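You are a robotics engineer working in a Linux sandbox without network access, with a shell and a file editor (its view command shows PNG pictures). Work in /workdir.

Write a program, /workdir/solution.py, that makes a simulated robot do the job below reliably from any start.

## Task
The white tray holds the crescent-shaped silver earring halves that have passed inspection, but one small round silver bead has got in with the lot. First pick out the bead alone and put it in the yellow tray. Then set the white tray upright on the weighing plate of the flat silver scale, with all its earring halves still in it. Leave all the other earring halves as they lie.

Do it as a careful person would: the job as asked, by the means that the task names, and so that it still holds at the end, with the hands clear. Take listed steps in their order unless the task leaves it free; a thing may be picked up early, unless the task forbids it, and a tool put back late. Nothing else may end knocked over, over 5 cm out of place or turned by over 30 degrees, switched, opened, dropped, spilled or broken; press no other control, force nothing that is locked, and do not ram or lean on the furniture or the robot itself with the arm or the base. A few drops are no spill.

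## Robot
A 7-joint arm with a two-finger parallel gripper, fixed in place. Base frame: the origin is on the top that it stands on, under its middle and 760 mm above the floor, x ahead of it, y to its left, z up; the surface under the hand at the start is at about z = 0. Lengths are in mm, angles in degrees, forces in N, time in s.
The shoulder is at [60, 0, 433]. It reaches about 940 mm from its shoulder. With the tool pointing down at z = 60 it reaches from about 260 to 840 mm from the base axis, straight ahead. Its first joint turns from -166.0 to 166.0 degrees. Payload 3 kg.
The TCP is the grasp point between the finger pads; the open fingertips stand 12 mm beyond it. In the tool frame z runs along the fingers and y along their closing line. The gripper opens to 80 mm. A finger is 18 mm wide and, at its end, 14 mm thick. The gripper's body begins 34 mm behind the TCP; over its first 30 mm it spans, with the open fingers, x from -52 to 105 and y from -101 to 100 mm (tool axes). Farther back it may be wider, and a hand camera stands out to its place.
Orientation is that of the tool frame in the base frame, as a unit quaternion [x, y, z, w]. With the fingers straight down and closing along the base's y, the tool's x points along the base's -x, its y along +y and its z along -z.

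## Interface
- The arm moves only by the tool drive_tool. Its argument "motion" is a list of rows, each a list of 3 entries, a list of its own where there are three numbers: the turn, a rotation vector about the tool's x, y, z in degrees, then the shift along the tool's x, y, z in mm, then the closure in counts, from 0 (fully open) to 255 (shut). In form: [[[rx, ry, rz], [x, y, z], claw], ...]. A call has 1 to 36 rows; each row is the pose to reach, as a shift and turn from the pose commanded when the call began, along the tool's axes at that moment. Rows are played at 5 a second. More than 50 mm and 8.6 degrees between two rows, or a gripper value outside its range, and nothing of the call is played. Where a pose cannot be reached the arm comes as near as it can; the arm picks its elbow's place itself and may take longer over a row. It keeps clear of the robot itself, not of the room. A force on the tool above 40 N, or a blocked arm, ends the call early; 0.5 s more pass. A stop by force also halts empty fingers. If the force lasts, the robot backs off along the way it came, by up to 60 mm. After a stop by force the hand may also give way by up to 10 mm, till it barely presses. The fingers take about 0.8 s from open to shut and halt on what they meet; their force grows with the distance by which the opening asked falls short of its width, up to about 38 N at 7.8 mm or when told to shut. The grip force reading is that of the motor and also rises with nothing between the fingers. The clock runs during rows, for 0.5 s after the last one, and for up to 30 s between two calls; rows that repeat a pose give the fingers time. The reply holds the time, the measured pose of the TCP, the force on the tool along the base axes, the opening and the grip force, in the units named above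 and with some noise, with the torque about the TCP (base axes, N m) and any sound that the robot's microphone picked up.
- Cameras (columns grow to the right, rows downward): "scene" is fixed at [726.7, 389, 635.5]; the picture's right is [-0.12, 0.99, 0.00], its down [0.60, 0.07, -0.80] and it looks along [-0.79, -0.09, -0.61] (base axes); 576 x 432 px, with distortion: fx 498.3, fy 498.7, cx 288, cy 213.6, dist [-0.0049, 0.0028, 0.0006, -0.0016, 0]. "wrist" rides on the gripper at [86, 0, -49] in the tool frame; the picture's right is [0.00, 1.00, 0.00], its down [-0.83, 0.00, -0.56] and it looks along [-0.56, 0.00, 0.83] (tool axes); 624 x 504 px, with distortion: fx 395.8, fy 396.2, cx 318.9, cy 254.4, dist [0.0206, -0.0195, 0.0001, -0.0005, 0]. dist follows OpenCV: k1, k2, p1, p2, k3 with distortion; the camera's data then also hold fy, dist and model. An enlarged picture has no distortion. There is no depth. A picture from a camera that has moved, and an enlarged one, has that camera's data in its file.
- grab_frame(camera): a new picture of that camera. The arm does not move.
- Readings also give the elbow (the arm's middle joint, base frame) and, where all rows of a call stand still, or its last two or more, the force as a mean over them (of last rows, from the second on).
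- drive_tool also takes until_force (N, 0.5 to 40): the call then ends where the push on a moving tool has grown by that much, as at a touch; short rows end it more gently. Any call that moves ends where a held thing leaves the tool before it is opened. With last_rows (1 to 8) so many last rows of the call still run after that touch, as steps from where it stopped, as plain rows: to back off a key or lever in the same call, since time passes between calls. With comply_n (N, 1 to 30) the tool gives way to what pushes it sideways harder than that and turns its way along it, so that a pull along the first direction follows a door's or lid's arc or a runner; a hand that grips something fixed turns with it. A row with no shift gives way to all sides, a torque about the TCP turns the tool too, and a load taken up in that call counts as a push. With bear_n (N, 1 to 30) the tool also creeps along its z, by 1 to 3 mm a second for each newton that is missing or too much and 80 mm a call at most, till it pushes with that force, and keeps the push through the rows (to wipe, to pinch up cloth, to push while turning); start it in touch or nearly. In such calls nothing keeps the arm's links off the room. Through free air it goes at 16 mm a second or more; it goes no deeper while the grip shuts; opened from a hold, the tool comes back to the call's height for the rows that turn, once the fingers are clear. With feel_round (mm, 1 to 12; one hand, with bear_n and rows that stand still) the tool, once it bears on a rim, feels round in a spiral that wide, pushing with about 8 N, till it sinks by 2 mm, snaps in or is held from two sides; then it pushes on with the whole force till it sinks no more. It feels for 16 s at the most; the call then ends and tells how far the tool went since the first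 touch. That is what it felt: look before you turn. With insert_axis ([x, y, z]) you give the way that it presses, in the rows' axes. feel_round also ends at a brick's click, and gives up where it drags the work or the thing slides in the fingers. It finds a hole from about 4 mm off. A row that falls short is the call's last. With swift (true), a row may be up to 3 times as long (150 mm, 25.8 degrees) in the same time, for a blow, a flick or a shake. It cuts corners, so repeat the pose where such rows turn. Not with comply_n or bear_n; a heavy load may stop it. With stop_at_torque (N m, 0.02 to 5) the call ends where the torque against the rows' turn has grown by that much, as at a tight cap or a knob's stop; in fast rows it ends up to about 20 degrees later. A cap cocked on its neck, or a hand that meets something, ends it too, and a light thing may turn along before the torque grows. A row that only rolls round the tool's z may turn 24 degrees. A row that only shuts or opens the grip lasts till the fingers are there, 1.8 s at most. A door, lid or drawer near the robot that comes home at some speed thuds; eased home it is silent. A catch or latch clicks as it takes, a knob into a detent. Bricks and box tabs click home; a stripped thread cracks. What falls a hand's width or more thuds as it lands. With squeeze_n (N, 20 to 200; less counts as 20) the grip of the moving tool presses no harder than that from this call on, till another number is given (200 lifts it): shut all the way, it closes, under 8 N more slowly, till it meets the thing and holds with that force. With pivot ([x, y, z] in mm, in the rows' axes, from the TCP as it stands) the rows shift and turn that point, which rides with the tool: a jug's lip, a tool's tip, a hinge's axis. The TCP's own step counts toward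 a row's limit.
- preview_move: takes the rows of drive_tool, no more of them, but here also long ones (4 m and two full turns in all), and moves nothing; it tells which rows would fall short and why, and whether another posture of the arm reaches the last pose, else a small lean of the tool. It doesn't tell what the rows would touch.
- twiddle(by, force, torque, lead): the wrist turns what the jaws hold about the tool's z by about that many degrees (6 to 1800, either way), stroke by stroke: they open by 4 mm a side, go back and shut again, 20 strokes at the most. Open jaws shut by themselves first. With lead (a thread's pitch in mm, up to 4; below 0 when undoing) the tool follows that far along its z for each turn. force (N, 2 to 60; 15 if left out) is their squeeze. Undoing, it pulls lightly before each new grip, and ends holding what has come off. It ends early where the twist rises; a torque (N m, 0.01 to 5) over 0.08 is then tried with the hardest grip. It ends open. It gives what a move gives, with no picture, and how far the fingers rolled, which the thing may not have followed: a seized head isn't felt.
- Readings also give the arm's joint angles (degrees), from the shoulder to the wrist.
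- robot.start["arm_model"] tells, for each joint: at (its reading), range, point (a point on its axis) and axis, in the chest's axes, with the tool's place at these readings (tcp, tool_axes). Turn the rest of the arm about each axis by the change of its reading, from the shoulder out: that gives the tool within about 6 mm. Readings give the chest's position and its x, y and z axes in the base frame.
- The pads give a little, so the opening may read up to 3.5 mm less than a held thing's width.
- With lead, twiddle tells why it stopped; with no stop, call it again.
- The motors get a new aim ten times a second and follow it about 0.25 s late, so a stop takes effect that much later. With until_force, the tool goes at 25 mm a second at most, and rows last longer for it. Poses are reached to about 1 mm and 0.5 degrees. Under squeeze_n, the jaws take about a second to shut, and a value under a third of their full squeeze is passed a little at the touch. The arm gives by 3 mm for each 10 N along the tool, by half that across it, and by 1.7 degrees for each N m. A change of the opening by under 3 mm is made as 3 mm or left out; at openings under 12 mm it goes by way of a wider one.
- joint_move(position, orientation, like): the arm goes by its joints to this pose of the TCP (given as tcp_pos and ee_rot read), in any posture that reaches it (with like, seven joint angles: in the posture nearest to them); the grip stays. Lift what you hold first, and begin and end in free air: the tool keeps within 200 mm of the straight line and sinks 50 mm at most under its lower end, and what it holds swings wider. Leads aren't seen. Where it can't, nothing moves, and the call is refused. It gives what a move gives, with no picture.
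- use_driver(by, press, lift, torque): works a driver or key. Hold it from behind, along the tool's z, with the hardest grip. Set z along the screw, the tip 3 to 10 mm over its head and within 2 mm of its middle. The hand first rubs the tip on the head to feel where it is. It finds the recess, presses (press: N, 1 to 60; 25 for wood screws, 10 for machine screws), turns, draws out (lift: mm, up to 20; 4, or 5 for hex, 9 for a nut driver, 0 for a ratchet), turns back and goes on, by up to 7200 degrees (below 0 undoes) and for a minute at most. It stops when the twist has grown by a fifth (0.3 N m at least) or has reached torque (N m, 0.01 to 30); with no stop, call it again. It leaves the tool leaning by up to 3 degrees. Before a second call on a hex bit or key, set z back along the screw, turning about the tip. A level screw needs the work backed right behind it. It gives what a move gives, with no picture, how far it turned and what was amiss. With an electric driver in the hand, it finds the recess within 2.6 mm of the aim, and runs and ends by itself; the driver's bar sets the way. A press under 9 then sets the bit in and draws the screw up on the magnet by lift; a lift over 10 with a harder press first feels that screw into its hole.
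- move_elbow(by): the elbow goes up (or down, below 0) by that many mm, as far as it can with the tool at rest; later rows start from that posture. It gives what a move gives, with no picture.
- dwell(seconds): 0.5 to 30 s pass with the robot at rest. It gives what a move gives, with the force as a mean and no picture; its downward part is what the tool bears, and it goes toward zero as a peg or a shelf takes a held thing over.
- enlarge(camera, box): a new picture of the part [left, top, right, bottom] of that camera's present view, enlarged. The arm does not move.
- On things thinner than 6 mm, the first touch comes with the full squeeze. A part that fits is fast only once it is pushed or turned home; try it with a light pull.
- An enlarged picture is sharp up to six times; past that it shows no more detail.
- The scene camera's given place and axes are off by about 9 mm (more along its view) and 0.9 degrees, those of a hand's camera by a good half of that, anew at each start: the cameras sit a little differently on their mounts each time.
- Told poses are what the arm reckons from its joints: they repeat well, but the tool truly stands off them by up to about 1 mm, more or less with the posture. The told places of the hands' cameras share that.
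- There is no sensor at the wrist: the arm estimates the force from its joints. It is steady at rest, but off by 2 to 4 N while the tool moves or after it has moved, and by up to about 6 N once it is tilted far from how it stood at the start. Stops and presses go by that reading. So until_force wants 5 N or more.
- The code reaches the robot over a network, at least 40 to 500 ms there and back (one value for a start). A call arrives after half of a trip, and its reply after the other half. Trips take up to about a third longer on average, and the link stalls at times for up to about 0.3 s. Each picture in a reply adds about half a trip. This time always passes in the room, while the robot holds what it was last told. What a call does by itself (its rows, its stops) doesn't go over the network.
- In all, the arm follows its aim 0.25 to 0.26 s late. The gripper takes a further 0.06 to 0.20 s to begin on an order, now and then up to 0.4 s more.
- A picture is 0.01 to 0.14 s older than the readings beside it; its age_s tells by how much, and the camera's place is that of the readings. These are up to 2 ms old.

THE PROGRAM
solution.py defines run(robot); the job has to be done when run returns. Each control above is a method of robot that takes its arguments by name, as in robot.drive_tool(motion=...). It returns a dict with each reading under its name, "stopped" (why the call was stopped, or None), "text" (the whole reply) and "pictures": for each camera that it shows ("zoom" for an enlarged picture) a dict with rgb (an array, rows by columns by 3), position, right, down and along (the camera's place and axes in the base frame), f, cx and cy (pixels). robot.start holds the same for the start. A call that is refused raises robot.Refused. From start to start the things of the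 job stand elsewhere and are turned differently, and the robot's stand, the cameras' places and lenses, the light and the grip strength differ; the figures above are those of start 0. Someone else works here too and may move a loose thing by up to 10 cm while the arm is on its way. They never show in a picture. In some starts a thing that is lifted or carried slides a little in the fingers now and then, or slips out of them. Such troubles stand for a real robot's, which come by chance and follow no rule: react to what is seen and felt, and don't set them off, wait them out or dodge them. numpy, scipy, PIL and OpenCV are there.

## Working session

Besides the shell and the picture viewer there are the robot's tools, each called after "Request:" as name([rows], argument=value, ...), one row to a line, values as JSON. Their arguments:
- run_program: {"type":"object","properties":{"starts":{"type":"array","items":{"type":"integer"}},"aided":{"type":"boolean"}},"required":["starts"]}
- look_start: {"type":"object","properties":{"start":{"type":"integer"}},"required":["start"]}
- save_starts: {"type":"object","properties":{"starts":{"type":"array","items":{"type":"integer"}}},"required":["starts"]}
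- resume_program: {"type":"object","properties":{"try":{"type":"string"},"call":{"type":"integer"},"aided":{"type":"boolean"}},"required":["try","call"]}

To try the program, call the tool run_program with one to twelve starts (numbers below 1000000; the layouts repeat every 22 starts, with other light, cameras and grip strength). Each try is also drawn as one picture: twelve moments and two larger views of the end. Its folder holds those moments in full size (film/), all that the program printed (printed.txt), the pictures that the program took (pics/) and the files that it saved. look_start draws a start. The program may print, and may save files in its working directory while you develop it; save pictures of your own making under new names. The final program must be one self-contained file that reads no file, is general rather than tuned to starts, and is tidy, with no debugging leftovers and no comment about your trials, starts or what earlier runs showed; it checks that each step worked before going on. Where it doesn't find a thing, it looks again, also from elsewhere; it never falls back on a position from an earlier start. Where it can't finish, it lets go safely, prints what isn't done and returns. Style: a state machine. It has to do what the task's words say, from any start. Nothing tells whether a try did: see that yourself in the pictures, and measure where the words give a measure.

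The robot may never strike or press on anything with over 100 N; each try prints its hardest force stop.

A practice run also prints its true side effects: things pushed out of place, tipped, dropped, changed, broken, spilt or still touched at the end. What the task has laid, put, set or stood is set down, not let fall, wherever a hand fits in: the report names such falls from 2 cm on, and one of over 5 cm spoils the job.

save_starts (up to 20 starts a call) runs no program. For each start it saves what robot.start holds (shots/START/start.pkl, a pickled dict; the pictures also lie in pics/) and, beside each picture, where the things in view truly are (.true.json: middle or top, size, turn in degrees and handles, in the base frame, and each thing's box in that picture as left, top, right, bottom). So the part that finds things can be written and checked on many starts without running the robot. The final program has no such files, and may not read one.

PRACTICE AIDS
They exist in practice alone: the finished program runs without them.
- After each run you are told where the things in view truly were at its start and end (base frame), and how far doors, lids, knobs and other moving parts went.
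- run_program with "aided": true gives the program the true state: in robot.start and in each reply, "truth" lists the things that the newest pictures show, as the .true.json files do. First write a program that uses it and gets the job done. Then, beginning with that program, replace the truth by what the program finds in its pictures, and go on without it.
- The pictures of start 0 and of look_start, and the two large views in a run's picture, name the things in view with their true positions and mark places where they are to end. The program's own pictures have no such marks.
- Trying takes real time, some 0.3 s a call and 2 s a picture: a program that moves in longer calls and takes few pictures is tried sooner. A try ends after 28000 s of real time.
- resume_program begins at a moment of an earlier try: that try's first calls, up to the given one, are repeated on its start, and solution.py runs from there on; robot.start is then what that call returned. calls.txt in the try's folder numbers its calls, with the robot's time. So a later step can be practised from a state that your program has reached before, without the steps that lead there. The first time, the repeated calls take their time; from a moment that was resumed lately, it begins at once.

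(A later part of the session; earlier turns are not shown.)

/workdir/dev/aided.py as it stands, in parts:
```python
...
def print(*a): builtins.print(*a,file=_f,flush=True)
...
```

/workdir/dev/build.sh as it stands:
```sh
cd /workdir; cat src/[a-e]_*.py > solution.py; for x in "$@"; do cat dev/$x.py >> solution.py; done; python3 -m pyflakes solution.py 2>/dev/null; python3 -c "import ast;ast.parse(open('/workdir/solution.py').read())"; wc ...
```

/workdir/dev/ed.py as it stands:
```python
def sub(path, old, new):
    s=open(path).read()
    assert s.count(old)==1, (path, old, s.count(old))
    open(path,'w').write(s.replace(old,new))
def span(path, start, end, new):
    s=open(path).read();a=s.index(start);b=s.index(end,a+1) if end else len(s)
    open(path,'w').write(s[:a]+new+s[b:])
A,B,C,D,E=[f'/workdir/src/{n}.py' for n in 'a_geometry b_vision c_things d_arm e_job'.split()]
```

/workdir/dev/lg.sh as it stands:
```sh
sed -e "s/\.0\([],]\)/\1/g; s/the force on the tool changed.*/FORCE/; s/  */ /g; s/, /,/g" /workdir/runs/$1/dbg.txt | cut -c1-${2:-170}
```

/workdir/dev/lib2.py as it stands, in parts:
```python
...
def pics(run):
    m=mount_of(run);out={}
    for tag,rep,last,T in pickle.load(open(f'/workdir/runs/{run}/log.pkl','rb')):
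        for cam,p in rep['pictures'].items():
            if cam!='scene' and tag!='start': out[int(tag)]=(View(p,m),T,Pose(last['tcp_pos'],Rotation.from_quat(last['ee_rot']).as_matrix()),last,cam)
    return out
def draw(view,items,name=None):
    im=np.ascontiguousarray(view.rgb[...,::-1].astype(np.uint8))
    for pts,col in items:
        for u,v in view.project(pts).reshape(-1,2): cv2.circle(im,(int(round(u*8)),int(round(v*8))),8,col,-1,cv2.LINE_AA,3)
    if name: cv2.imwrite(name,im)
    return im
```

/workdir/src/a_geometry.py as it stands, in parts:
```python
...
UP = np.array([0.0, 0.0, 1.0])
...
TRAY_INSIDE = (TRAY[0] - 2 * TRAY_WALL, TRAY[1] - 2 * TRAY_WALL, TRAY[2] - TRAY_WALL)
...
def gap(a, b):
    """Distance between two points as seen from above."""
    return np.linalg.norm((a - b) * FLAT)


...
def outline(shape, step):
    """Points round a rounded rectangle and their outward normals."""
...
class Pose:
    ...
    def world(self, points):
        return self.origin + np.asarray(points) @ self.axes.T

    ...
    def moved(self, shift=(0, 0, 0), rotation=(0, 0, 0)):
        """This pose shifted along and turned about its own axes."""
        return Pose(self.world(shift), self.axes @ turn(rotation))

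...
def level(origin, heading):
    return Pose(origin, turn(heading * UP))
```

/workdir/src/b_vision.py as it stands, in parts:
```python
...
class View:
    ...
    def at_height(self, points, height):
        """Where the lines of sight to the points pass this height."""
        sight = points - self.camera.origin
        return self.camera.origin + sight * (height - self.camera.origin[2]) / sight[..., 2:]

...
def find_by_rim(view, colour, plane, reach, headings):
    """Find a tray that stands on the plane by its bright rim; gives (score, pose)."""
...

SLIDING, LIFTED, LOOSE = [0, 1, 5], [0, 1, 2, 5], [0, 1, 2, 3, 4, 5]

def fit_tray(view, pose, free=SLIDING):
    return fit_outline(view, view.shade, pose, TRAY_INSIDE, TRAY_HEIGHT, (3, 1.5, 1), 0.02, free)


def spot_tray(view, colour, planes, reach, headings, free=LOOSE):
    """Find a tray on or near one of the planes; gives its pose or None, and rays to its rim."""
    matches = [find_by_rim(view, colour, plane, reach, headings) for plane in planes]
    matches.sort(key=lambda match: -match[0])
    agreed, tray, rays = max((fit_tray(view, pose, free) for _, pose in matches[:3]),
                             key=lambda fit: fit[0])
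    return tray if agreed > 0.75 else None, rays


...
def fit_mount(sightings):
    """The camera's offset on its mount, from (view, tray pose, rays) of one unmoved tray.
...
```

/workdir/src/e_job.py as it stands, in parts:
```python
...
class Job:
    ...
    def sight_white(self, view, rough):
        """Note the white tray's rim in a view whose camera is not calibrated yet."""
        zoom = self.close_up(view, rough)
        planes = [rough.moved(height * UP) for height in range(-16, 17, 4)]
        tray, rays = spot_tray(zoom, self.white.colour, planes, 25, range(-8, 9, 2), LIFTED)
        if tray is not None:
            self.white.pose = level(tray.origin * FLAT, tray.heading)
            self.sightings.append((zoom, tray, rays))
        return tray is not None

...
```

```bash
cd /workdir; cat dev/lib2.py; cat dev/wrap.py; sh dev/lg.sh 041_start199 200 | head -60; ls runs/041_start199 runs/041_start199/pics | head -60
```

```text
import pickle,json,glob,time,sys,re
exec(''.join(open(f).read() for f in sorted(glob.glob('/workdir/src/[a-e]_*.py'))))
W,Y,S='good parts tray','bent parts tray','bench scale'
def mount_of(run):
    m=re.search(r'fit_mount \(\[(.*?)\]',open(f'/workdir/runs/{run}/dbg.txt').read());return np.array(eval(m.group(1)),float)
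def pics(run):
    m=mount_of(run);out={}
    for tag,rep,last,T in pickle.load(open(f'/workdir/runs/{run}/log.pkl','rb')):
        for cam,p in rep['pictures'].items():
            if cam!='scene' and tag!='start': out[int(tag)]=(View(p,m),T,Pose(last['tcp_pos'],Rotation.from_quat(last['ee_rot']).as_matrix()),last,cam)
    return out
def draw(view,items,name=None):
    im=np.ascontiguousarray(view.rgb[...,::-1].astype(np.uint8))
    for pts,col in items:
        for u,v in view.project(pts).reshape(-1,2): cv2.circle(im,(int(round(u*8)),int(round(v*8))),8,col,-1,cv2.LINE_AA,3)
    if name: cv2.imwrite(name,im)
    return im


# ---- development harness (never part of the final program)
import pickle as _pk, builtins as _b, functools as _ft, time as _t
_dbg=open('dbg.txt','w');_log=[];_truth={};_clock=[0.]
def _say(*a): _b.print(f'{_clock[0]:5.1f}',*a,file=_dbg,flush=True)
def _f(x):
    if isinstance(x,Pose): return f"P({x.origin[0]:.1f},{x.origin[1]:.1f},{x.origin[2]:.1f} h{x.heading:.1f} t{x.tilt:.1f})"
    if isinstance(x,View): return 'view'
    if isinstance(x,np.ndarray): return np.round(x,1).tolist() if x.size<8 else f'[{len(x)}]'
    if isinstance(x,(tuple,list)): return '('+' '.join(str(_f(y)) for y in x[:5])+(f' ..{len(x)}' if len(x)>5 else '')+')'
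    if isinstance(x,(float,np.floating)): return f'{x:.2f}'
    return x
def _trace(name,owner=None):
    fn=getattr(owner,name) if owner else globals()[name]
    @_ft.wraps(fn)
    def g(*a,**k):
        t=_t.process_time();r=fn(*a,**k);_say('  ',name,_f(r),f'[{_t.process_time()-t:.1f}s]' if _t.process_time()-t>1 else '');return r
    setattr(owner,name,g) if owner else globals().__setitem__(name,g)
for _n in 'find_by_colour spot_tray settled still_there scale_still_there fit_scale face_display fit_mount find_bead find_contents way_onto'.split(): _trace(_n)
for _n in 'feel_down can_reach'.split(): _trace(_n,Arm)
for _n in ['things_on_mat','follow_slide']+[s.name.lower() for s in State][:-1]: _trace(_n,Job)
class _Robot:
    def __init__(s,r): s._r=r;s.Refused=r.Refused;s.start=r.start;s.last=r.start;_log.append(('start',r.start,r.start,{}))
    def __getattr__(s,n):
        def call(**k):
            try: r=getattr(s._r,n)(**k)
            except s._r.Refused as e: _say(n,'REFUSED',e);raise
            if n=='preview_move' and 'fall short' in r['text']: _say('preview',r['text'][:400])
            if 'tcp_pos' in r:
                s.last=r;_clock[0]=r['time_s'];R=Rotation.from_quat(r['ee_rot']).as_matrix()
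                _say(n[:5],len(k.get('motion',[])),r['tcp_pos'],round(bearing(R[:,0])),np.round(r['joint angles']).astype(int).tolist(),'Fz',r['contact_force'][2],'w',r['width'],r['stopped'] or '',[(a,r[a]) for a in r if 'out of reach' in a or 'meet' in a or 'sound' in a or 'heard' in a] or '')
            if r.get('pictures'):
                for t in r.get('truth') or []:
                    if not(t['name']=='silver bead' and t['centre'][2]>100): _truth[t['name']]=t
                _log.append((f'{len(_log)}',r,s.last,dict(_truth)))
                W=_truth.get('good parts tray');B=_truth.get('silver bead')
                _say(' pic',len(_log)-1,*(['W',W['centre'],W['yaw'],W['tilt']] if W else []),*(['B',B['centre']] if B else []))
            return r
        return call
_fs=Job.follow_slide
def _fs2(s):
    r=_fs(s);_say('   hold',_f(s.load.inverse()),'tray',_f(s.arm.pose.absolute(s.load)));return r
Job.follow_slide=_fs2
_st=still_there
def still_there(v,t):
    a,f,_=fit_tray(v,t);_say('   agreed',round(a,2),round(gap(f.origin,t.origin),1));return _st(v,t)
def run(robot):
    try: Job(_Robot(robot)).run()
    finally: _pk.dump(_log,open('log.pkl','wb'))
 0.0 pic 1
 0.0 find_by_colour (0.99 P(79.2,489.5,0.0 h96.0 t0.0)) 
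 0.0 find_by_colour (0.94 P(79.2,321.8,0.0 h96.0 t0.0)) 
 2.2 drive 2 [156.1,459.7,309.9] 180 [77,-3,1,142,0,41,78] Fz -2.9 w 79.9 
 8.7 joint 0 [141.6,465,309.7] 60 [77,-2,3,141,0,41,-160] Fz -2.4 w 79.9 
 8.7 pic 2
 8.7 find_by_colour (0.99 P(71,310.8,0.0 h90.0 t0.0)) 
 8.7 pic 3
 8.7 spot_tray (P(68.8,309.9,-4.6 h93.2 t0.0) [110]) 
 8.7 find_by_colour (1.00 P(71,478.5,0.0 h96.0 t0.0)) 
 8.7 survey State.CALIBRATE [2.1s]
 13.7 drive 14 [128.2,296.8,171.2] -33 [68,0,8,172,-1,8,-69] Fz -1.0 w 79.9 
 13.7 pic 4
 13.7 pic 5
 13.7 spot_tray (None [101]) 
 13.7 calibrate State.SURVEY 
 17.7 drive 11 [163.9,417.4,289.6] 36 [72,-6,4,150,1,37,-141] Fz -1.7 w 79.9 
 17.7 pic 6
 17.7 find_by_colour (0.98 P(71.5,309.9,0.0 h90.0 t0.0)) 
 17.7 pic 7
 17.7 spot_tray (P(66.9,309.9,-3.8 h93.1 t0.0) [134]) 
 17.7 find_by_colour (0.99 P(68.8,477.7,0.0 h96.0 t0.0)) 
 17.7 survey State.CALIBRATE [1.0s]
 22.1 drive 11 [127.3,298.7,170.2] -33 [66,1,11,172,-1,7,-69] Fz -0.2 w 79.9 
 22.1 pic 8
 22.1 pic 9
 22.1 spot_tray (None [101]) 
 22.1 calibrate State.SURVEY 
 26.1 drive 11 [161.3,417.6,290] 36 [75,-6,2,150,0,36,-140] Fz -1.8 w 79.9 
 26.1 pic 10
 26.1 find_by_colour (0.98 P(69.6,309.9,0.0 h90.0 t0.0)) 
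 26.1 pic 11
 26.1 spot_tray (P(66.8,309.7,-3.9 h93.1 t0.0) [135]) 
 26.1 find_by_colour (0.99 P(69.6,477.6,0.0 h96.0 t0.0)) 
 26.1 survey State.CALIBRATE [1.1s]
 30.5 drive 11 [126,297.9,170.2] -33 [69,1,8,172,0,7,-70] Fz -0.1 w 79.9 
 30.5 pic 12
 30.5 pic 13
 30.5 spot_tray (None [102]) 
 30.5 calibrate State.SURVEY 
 34.5 drive 11 [161.8,417.6,289.7] 36 [72,-6,4,150,0,37,-140] Fz -1.6 w 79.9 
 34.5 pic 14
 34.5 find_by_colour (0.98 P(69.6,309.7,0.0 h90.0 t0.0)) 
 34.5 pic 15
 34.5 spot_tray (P(66.7,310,-3.7 h93.1 t0.0) [135]) 
 34.5 find_by_colour (0.99 P(69.6,480.2,0.0 h96.0 t0.0)) 
 34.5 survey State.CALIBRATE [1.0s]
 38.9 drive 11 [126.1,299,169.4] -33 [66,1,11,172,-1,7,-69] Fz -0.2 w 79.9 
 38.9 pic 16
 38.9 pic 17
 38.9 spot_tray (None [101]) 
 38.9 calibrate State.SURVEY 
 42.9 drive 11 [161.1,417.4,290.4] 36 [70,-6,7,150,2,37,-141] Fz -1.8 w 79.9 
 42.9 pic 18
 42.9 find_by_colour (0.98 P(69.5,310,0.0 h90.0 t0.0)) 
 42.9 pic 19
 42.9 spot_tray (P(66.7,310,-3.6 h93.2 t0.0) [135]) 
 42.9 find_by_colour (0.99 P(69.5,477.7,0.0 h96.0 t0.0)) 
 42.9 survey State.CALIBRATE [1.1s]
 47.4 drive 11 [126.6,298.1,170.1] -33 [69,1,8,172,-3,7,-68] Fz -1.6 w 79.9 
runs/041_start199:
calls.txt
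dbg.txt
film
film.png
log.pkl
pics
printed.txt
solution.py

runs/041_start199/pics:
000_scene.json
000_scene.png
000_wrist.json
000_wrist.png
001_scene.json
001_scene.png
005_wrist.json
005_wrist.png
006_zoom.json
006_zoom.png
009_wrist.json
009_wrist.png
010_zoom.json
010_zoom.png
012_wrist.json
012_wrist.png
013_zoom.json
013_zoom.png
016_wrist.json
016_wrist.png
017_zoom.json
017_zoom.png
019_wrist.json
019_wrist.png
020_zoom.json
020_zoom.png
023_wrist.json
023_wrist.png
024_zoom.json
024_zoom.png
026_wrist.json
026_wrist.png
027_zoom.json
027_zoom.png
030_wrist.json
030_wrist.png
031_zoom.json
031_zoom.png
033_wrist.json
033_wrist.png
034_zoom.json
034_zoom.png
037_wrist.json
037_wrist.png
038_zoom.json
038_zoom.png
040_wrist.json
040_wrist.png
041_zoom.json
```

```bash
cd /workdir; cat > dev/t199.py <<'EOF'
exec(open('/workdir/dev/lib2.py').read())
P=pics('041_start199')
for tag in (5,9):
    v=P[tag][0]
    v.camera=v.told
    rough=level([66.9,309.9,0],93.1)
    planes=[rough.moved(h*UP) for h in range(-16,17,4)]
    tray,rays=spot_tray(v,'silver',planes,25,range(-8,9,2),LIFTED)
    print(tray,len(rays))
    pts=v.at_height(v.camera.world(rays),20)
    ms=sorted([find_by_rim(v,'silver',p,25,range(-8,9,2)) for p in planes],key=lambda m:-m[0])
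    for s,p in ms[:5]:
        for free in (LIFTED,LOOSE):
            a,t,r=fit_tray(v,p,free);print(round(s,2),p.origin.round(1),round(a,2),t.origin.round(1),round(t.tilt,1))
    a,t,r=fit_tray(v,ms[0][1],LIFTED)
    draw(v,[(t.world(outline(TRAY_INSIDE,110/40)[0]+20*UP),(0,0,255)),(pts,(0,255,0))],f'/tmp/a{tag}.png')
EOF
python3 dev/t199.py
```

```text
None 101
0.79 [ 60.7 313.6  -8. ] 0.74 [ 61.9 313.1  -5.4] 0.0
0.79 [ 60.7 313.6  -8. ] 1.0 [ 62.  313.1  -5.4] 0.8
0.76 [ 63.7 312.7  -4. ] 0.74 [ 61.9 313.1  -5.4] 0.0
0.76 [ 63.7 312.7  -4. ] 1.0 [ 62.  313.1  -5.4] 0.8
0.46 [ 58.7 313.5 -12. ] 0.74 [ 61.9 313.1  -5.4] 0.0
0.46 [ 58.7 313.5 -12. ] 1.0 [ 62.  313.1  -5.4] 0.8
0.45 [ 57.7 313.4 -16. ] 0.57 [ 56.7 313.9 -17.7] 0.0
0.45 [ 57.7 313.4 -16. ] 0.85 [ 54.9 313.2 -14.7] 5.1
0.36 [ 69.2 305.    8. ] 0.6 [ 66.7 308.3   3. ] 0.0
0.36 [ 69.2 305.    8. ] 0.57 [ 67.2 306.1   8.2] 4.9
None 101
0.77 [ 60.7 313.6  -8. ] 0.74 [ 61.9 312.9  -5.2] 0.0
0.77 [ 60.7 313.6  -8. ] 1.0 [ 62.  312.9  -5.1] 0.8
0.73 [ 62.7 312.7  -4. ] 0.74 [ 61.9 312.9  -5.2] 0.0
0.73 [ 62.7 312.7  -4. ] 1.0 [ 62.  312.9  -5.1] 0.8
0.45 [ 57.7 313.4 -16. ] 0.55 [ 56.8 313.6 -17.1] 0.0
0.45 [ 57.7 313.4 -16. ] 0.78 [ 55.  313.  -14.2] 5.0
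0.44 [ 59.7 313.5 -12. ] 0.74 [ 61.9 312.9  -5.2] 0.0
0.44 [ 59.7 313.5 -12. ] 0.6 [ 63.2 313.4  -6.6] 2.2
0.36 [ 69.2 305.    8. ] 0.57 [ 66.5 308.3   2.9] 0.0
0.36 [ 69.2 305.    8. ] 0.62 [ 66.3 308.    3.5] 0.8
```

View /tmp/a5.png

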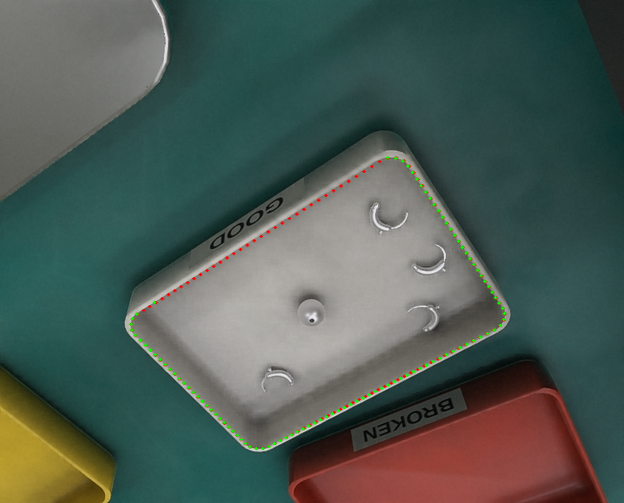

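```bash
cd /workdir; cat > dev/tcal.py <<'EOF'
exec(open('/workdir/dev/lib2.py').read())
import os
from multiprocessing import Pool
cv2.setNumThreads(1)
def one(run):
    txt=open(f'/workdir/runs/{run}/dbg.txt').read()
    if 'fit_mount' not in txt: return
    head=txt[:txt.index('fit_mount')]
    items=re.findall(r'pic (\d+).*\n.*spot_tray \(P\(([-\d.]+),([-\d.]+),([-\d.]+) h([-\d.]+)',head)[-3:]
    if len(items)<3: return
    try: P=pics(run)
    except Exception as e: return
    out=[]
    for free in (LIFTED,LOOSE):
        S_=[];ag=[]
        for tag,x,y,z,h in items:
            v=P[int(tag)][0]; v.camera=v.told
            rough=level([float(x)+3,float(y)-2,0],float(h)+2)
            planes=[rough.moved(k*UP) for k in range(-16,17,4)]
            tray,rays=spot_tray(v,'silver',planes,25,range(-8,9,2),free)
            ag.append((len(rays),None if tray is None else round(tray.tilt,1)))
            if tray is not None: S_.append((v,tray,rays))
        m,t,e=fit_mount(S_)
        out.append((ag,m,t,e))
    a,b=out
    return f'{run} {[x[0] for x in a[0]]} {b[0]} dm {np.abs(a[1]-b[1])[:3].max():.2f} {np.abs(a[1]-b[1])[3:].max():.2f} dt {gap(a[2].origin,b[2].origin):.2f} e {a[3]:.2f} {b[3]:.2f}'
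runs=sorted(os.path.basename(os.path.dirname(f)) for f in glob.glob('/workdir/runs/0[34]*/log.pkl'))
seen={}
for r in runs: seen[r.split('_')[1]]=r
with Pool(os.cpu_count()) as p:
    for s in p.imap(one,list(seen.values())):
        if s: print(s)
EOF
nproc; time python3 dev/tcal.py 2>&1 | sed 's/np.float64//g'
```

```text
2
030_start0 [136, 136, 136] [(136, (0.3)), (136, (0.2)), (136, (0.2))] dm 0.01 0.00 dt 0.00 e 0.07 0.07
030_start5 [136, 135, 135] [(136, (0.5)), (136, (0.6)), (136, (0.5))] dm 0.01 0.00 dt 0.00 e 0.08 0.08
038_start3 [136, 136, 136] [(136, (0.3)), (136, (0.3)), (136, (0.3))] dm 0.01 0.00 dt 0.00 e 0.07 0.07
038_start4 [136, 136, 136] [(136, (0.4)), (136, (0.4)), (136, (0.3))] dm 0.01 0.01 dt 0.01 e 0.08 0.08
031_start7 [136, 136, 136] [(136, (0.3)), (136, (0.1)), (136, (0.2))] dm 0.01 0.00 dt 0.00 e 0.06 0.06
032_start10 [136, 121, 136] [(136, (0.6)), (136, (0.7)), (136, (0.5))] dm 0.05 0.02 dt 0.04 e 0.07 0.08
032_start6 [136, 136, 136] [(136, (0.1)), (136, (0.0)), (136, (0.1))] dm 0.00 0.00 dt 0.00 e 0.06 0.06
038_start1 [111, 115, 118] [(136, (0.7)), (136, (0.7)), (136, (0.8))] dm 0.13 0.02 dt 0.05 e 0.11 0.11
033_start88 [136, 136, 136] [(136, (0.1)), (136, (0.3)), (136, (0.1))] dm 0.01 0.00 dt 0.00 e 0.07 0.07
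037_start11 [116, 130, 136] [(136, (0.5)), (136, (0.6)), (136, (0.5))] dm 0.01 0.01 dt 0.01 e 0.11 0.11
038_start12 [136, 136, 136] [(136, (0.3)), (136, (0.2)), (136, (0.3))] dm 0.01 0.00 dt 0.00 e 0.05 0.05
034_start155 [134, 136, 136] [(135, (0.3)), (136, (0.3)), (136, (0.2))] dm 0.02 0.01 dt 0.01 e 0.08 0.08
036_start26 [136, 132, 136] [(136, (0.4)), (132, (0.2)), (136, (0.2))] dm 0.01 0.00 dt 0.01 e 0.06 0.06
034_start31 [136, 136, 135] [(136, (0.5)), (136, (0.4)), (136, (0.5))] dm 0.00 0.00 dt 0.00 e 0.06 0.06
041_start198 [136, 136, 136] [(136, (0.4)), (136, (0.5)), (136, (0.4))] dm 0.01 0.00 dt 0.00 e 0.07 0.07
041_start199 [135, 107, 115] [(136, (0.8)), (136, (0.7)), (136, (0.8))] dm 0.02 0.03 dt 0.03 e 0.06 0.07
041_start200 [103, 109, 112] [(136, (0.8)), (136, (1.0)), (136, (0.9))] dm 0.27 0.11 dt 0.20 e 0.08 0.12
041_start201 [136, 136, 136] [(136, (0.4)), (136, (0.1)), (136, (0.3))] dm 0.00 0.00 dt 0.00 e 0.08 0.08
041_start202 [136, 135, 136] [(136, (0.1)), (136, (0.4)), (136, (0.3))] dm 0.01 0.01 dt 0.01 e 0.09 0.09
041_start203 [136, 136, 136] [(136, (0.3)), (136, (0.3)), (136, (0.2))] dm 0.01 0.00 dt 0.00 e 0.10 0.10
041_start204 [136, 136, 136] [(136, (0.2)), (136, (0.3)), (136, (0.3))] dm 0.01 0.00 dt 0.00 e 0.09 0.09
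041_start205 [136, 136, 136] [(136, (0.4)), (136, (0.4)), (136, (0.3))] dm 0.01 0.01 dt 0.00 e 0.11 0.11
041_start206 [136, 136, 136] [(136, (0.3)), (136, (0.3)), (136, (0.3))] dm 0.01 0.00 dt 0.00 e 0.06 0.06
041_start207 [136, 136, 136] [(136, (0.1)), (136, (0.4)), (136, (0.1))] dm 0.01 0.01 dt 0.00 e 0.08 0.08
real	0m53.216s
user	1m35.014s
sys	0m1.640s
```

```bash
cd /workdir; python3 - <<'EOF'
exec(open('/workdir/dev/ed.py').read())
sub(B,"SLIDING, LIFTED, LOOSE = [0, 1, 5], [0, 1, 2, 5], [0, 1, 2, 3, 4, 5]","SLIDING, LOOSE = [0, 1, 5], [0, 1, 2, 3, 4, 5]")
sub(B,"def spot_tray(view, colour, planes, reach, headings, free=LOOSE):","def spot_tray(view, colour, planes, reach, headings):")
sub(B,"fit_tray(view, pose, free) for _, pose in matches[:3]","fit_tray(view, pose, LOOSE) for _, pose in matches[:3]")
sub(E,"planes, 25, range(-8, 9, 2), LIFTED)","planes, 25, range(-8, 9, 2))")
EOF
grep -n LIFTED src/*.py; sh dev/build.sh wrap; cat dev/sum.sh
```

```text
1206 solution.py
for d in /workdir/runs/$1_start*; do r=$(basename $d); echo -n "$r: "; grep -E "State\.|FORCE|force on|left the|slid|follow_slide False|still_there False|spot_tray \(None|find_bead None|REFUSED|out of reach|thud" $d/dbg.txt | sed -E 's/^ *[0-9.]+ +//; s/ *\[[0-9.]+s\]//; s/^[a-z_]+ State\.//; s/^drive.*force on.*/F/; s/^drive.*stopped(.{0,60}).*/STOP\1/; s/^drive.*out of reach.*/OOR/; s/ +$//' | tr '\n' ' ' | sed 's/CALIBRATE FIND_YELLOW FIND_BEAD/../; s/PICK_BEAD PLACE_BEAD CHECK_BEAD FIND_SCALE/bead/; s/GRIP_TRAY CARRY_TRAY/tray/'; echo; done
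```

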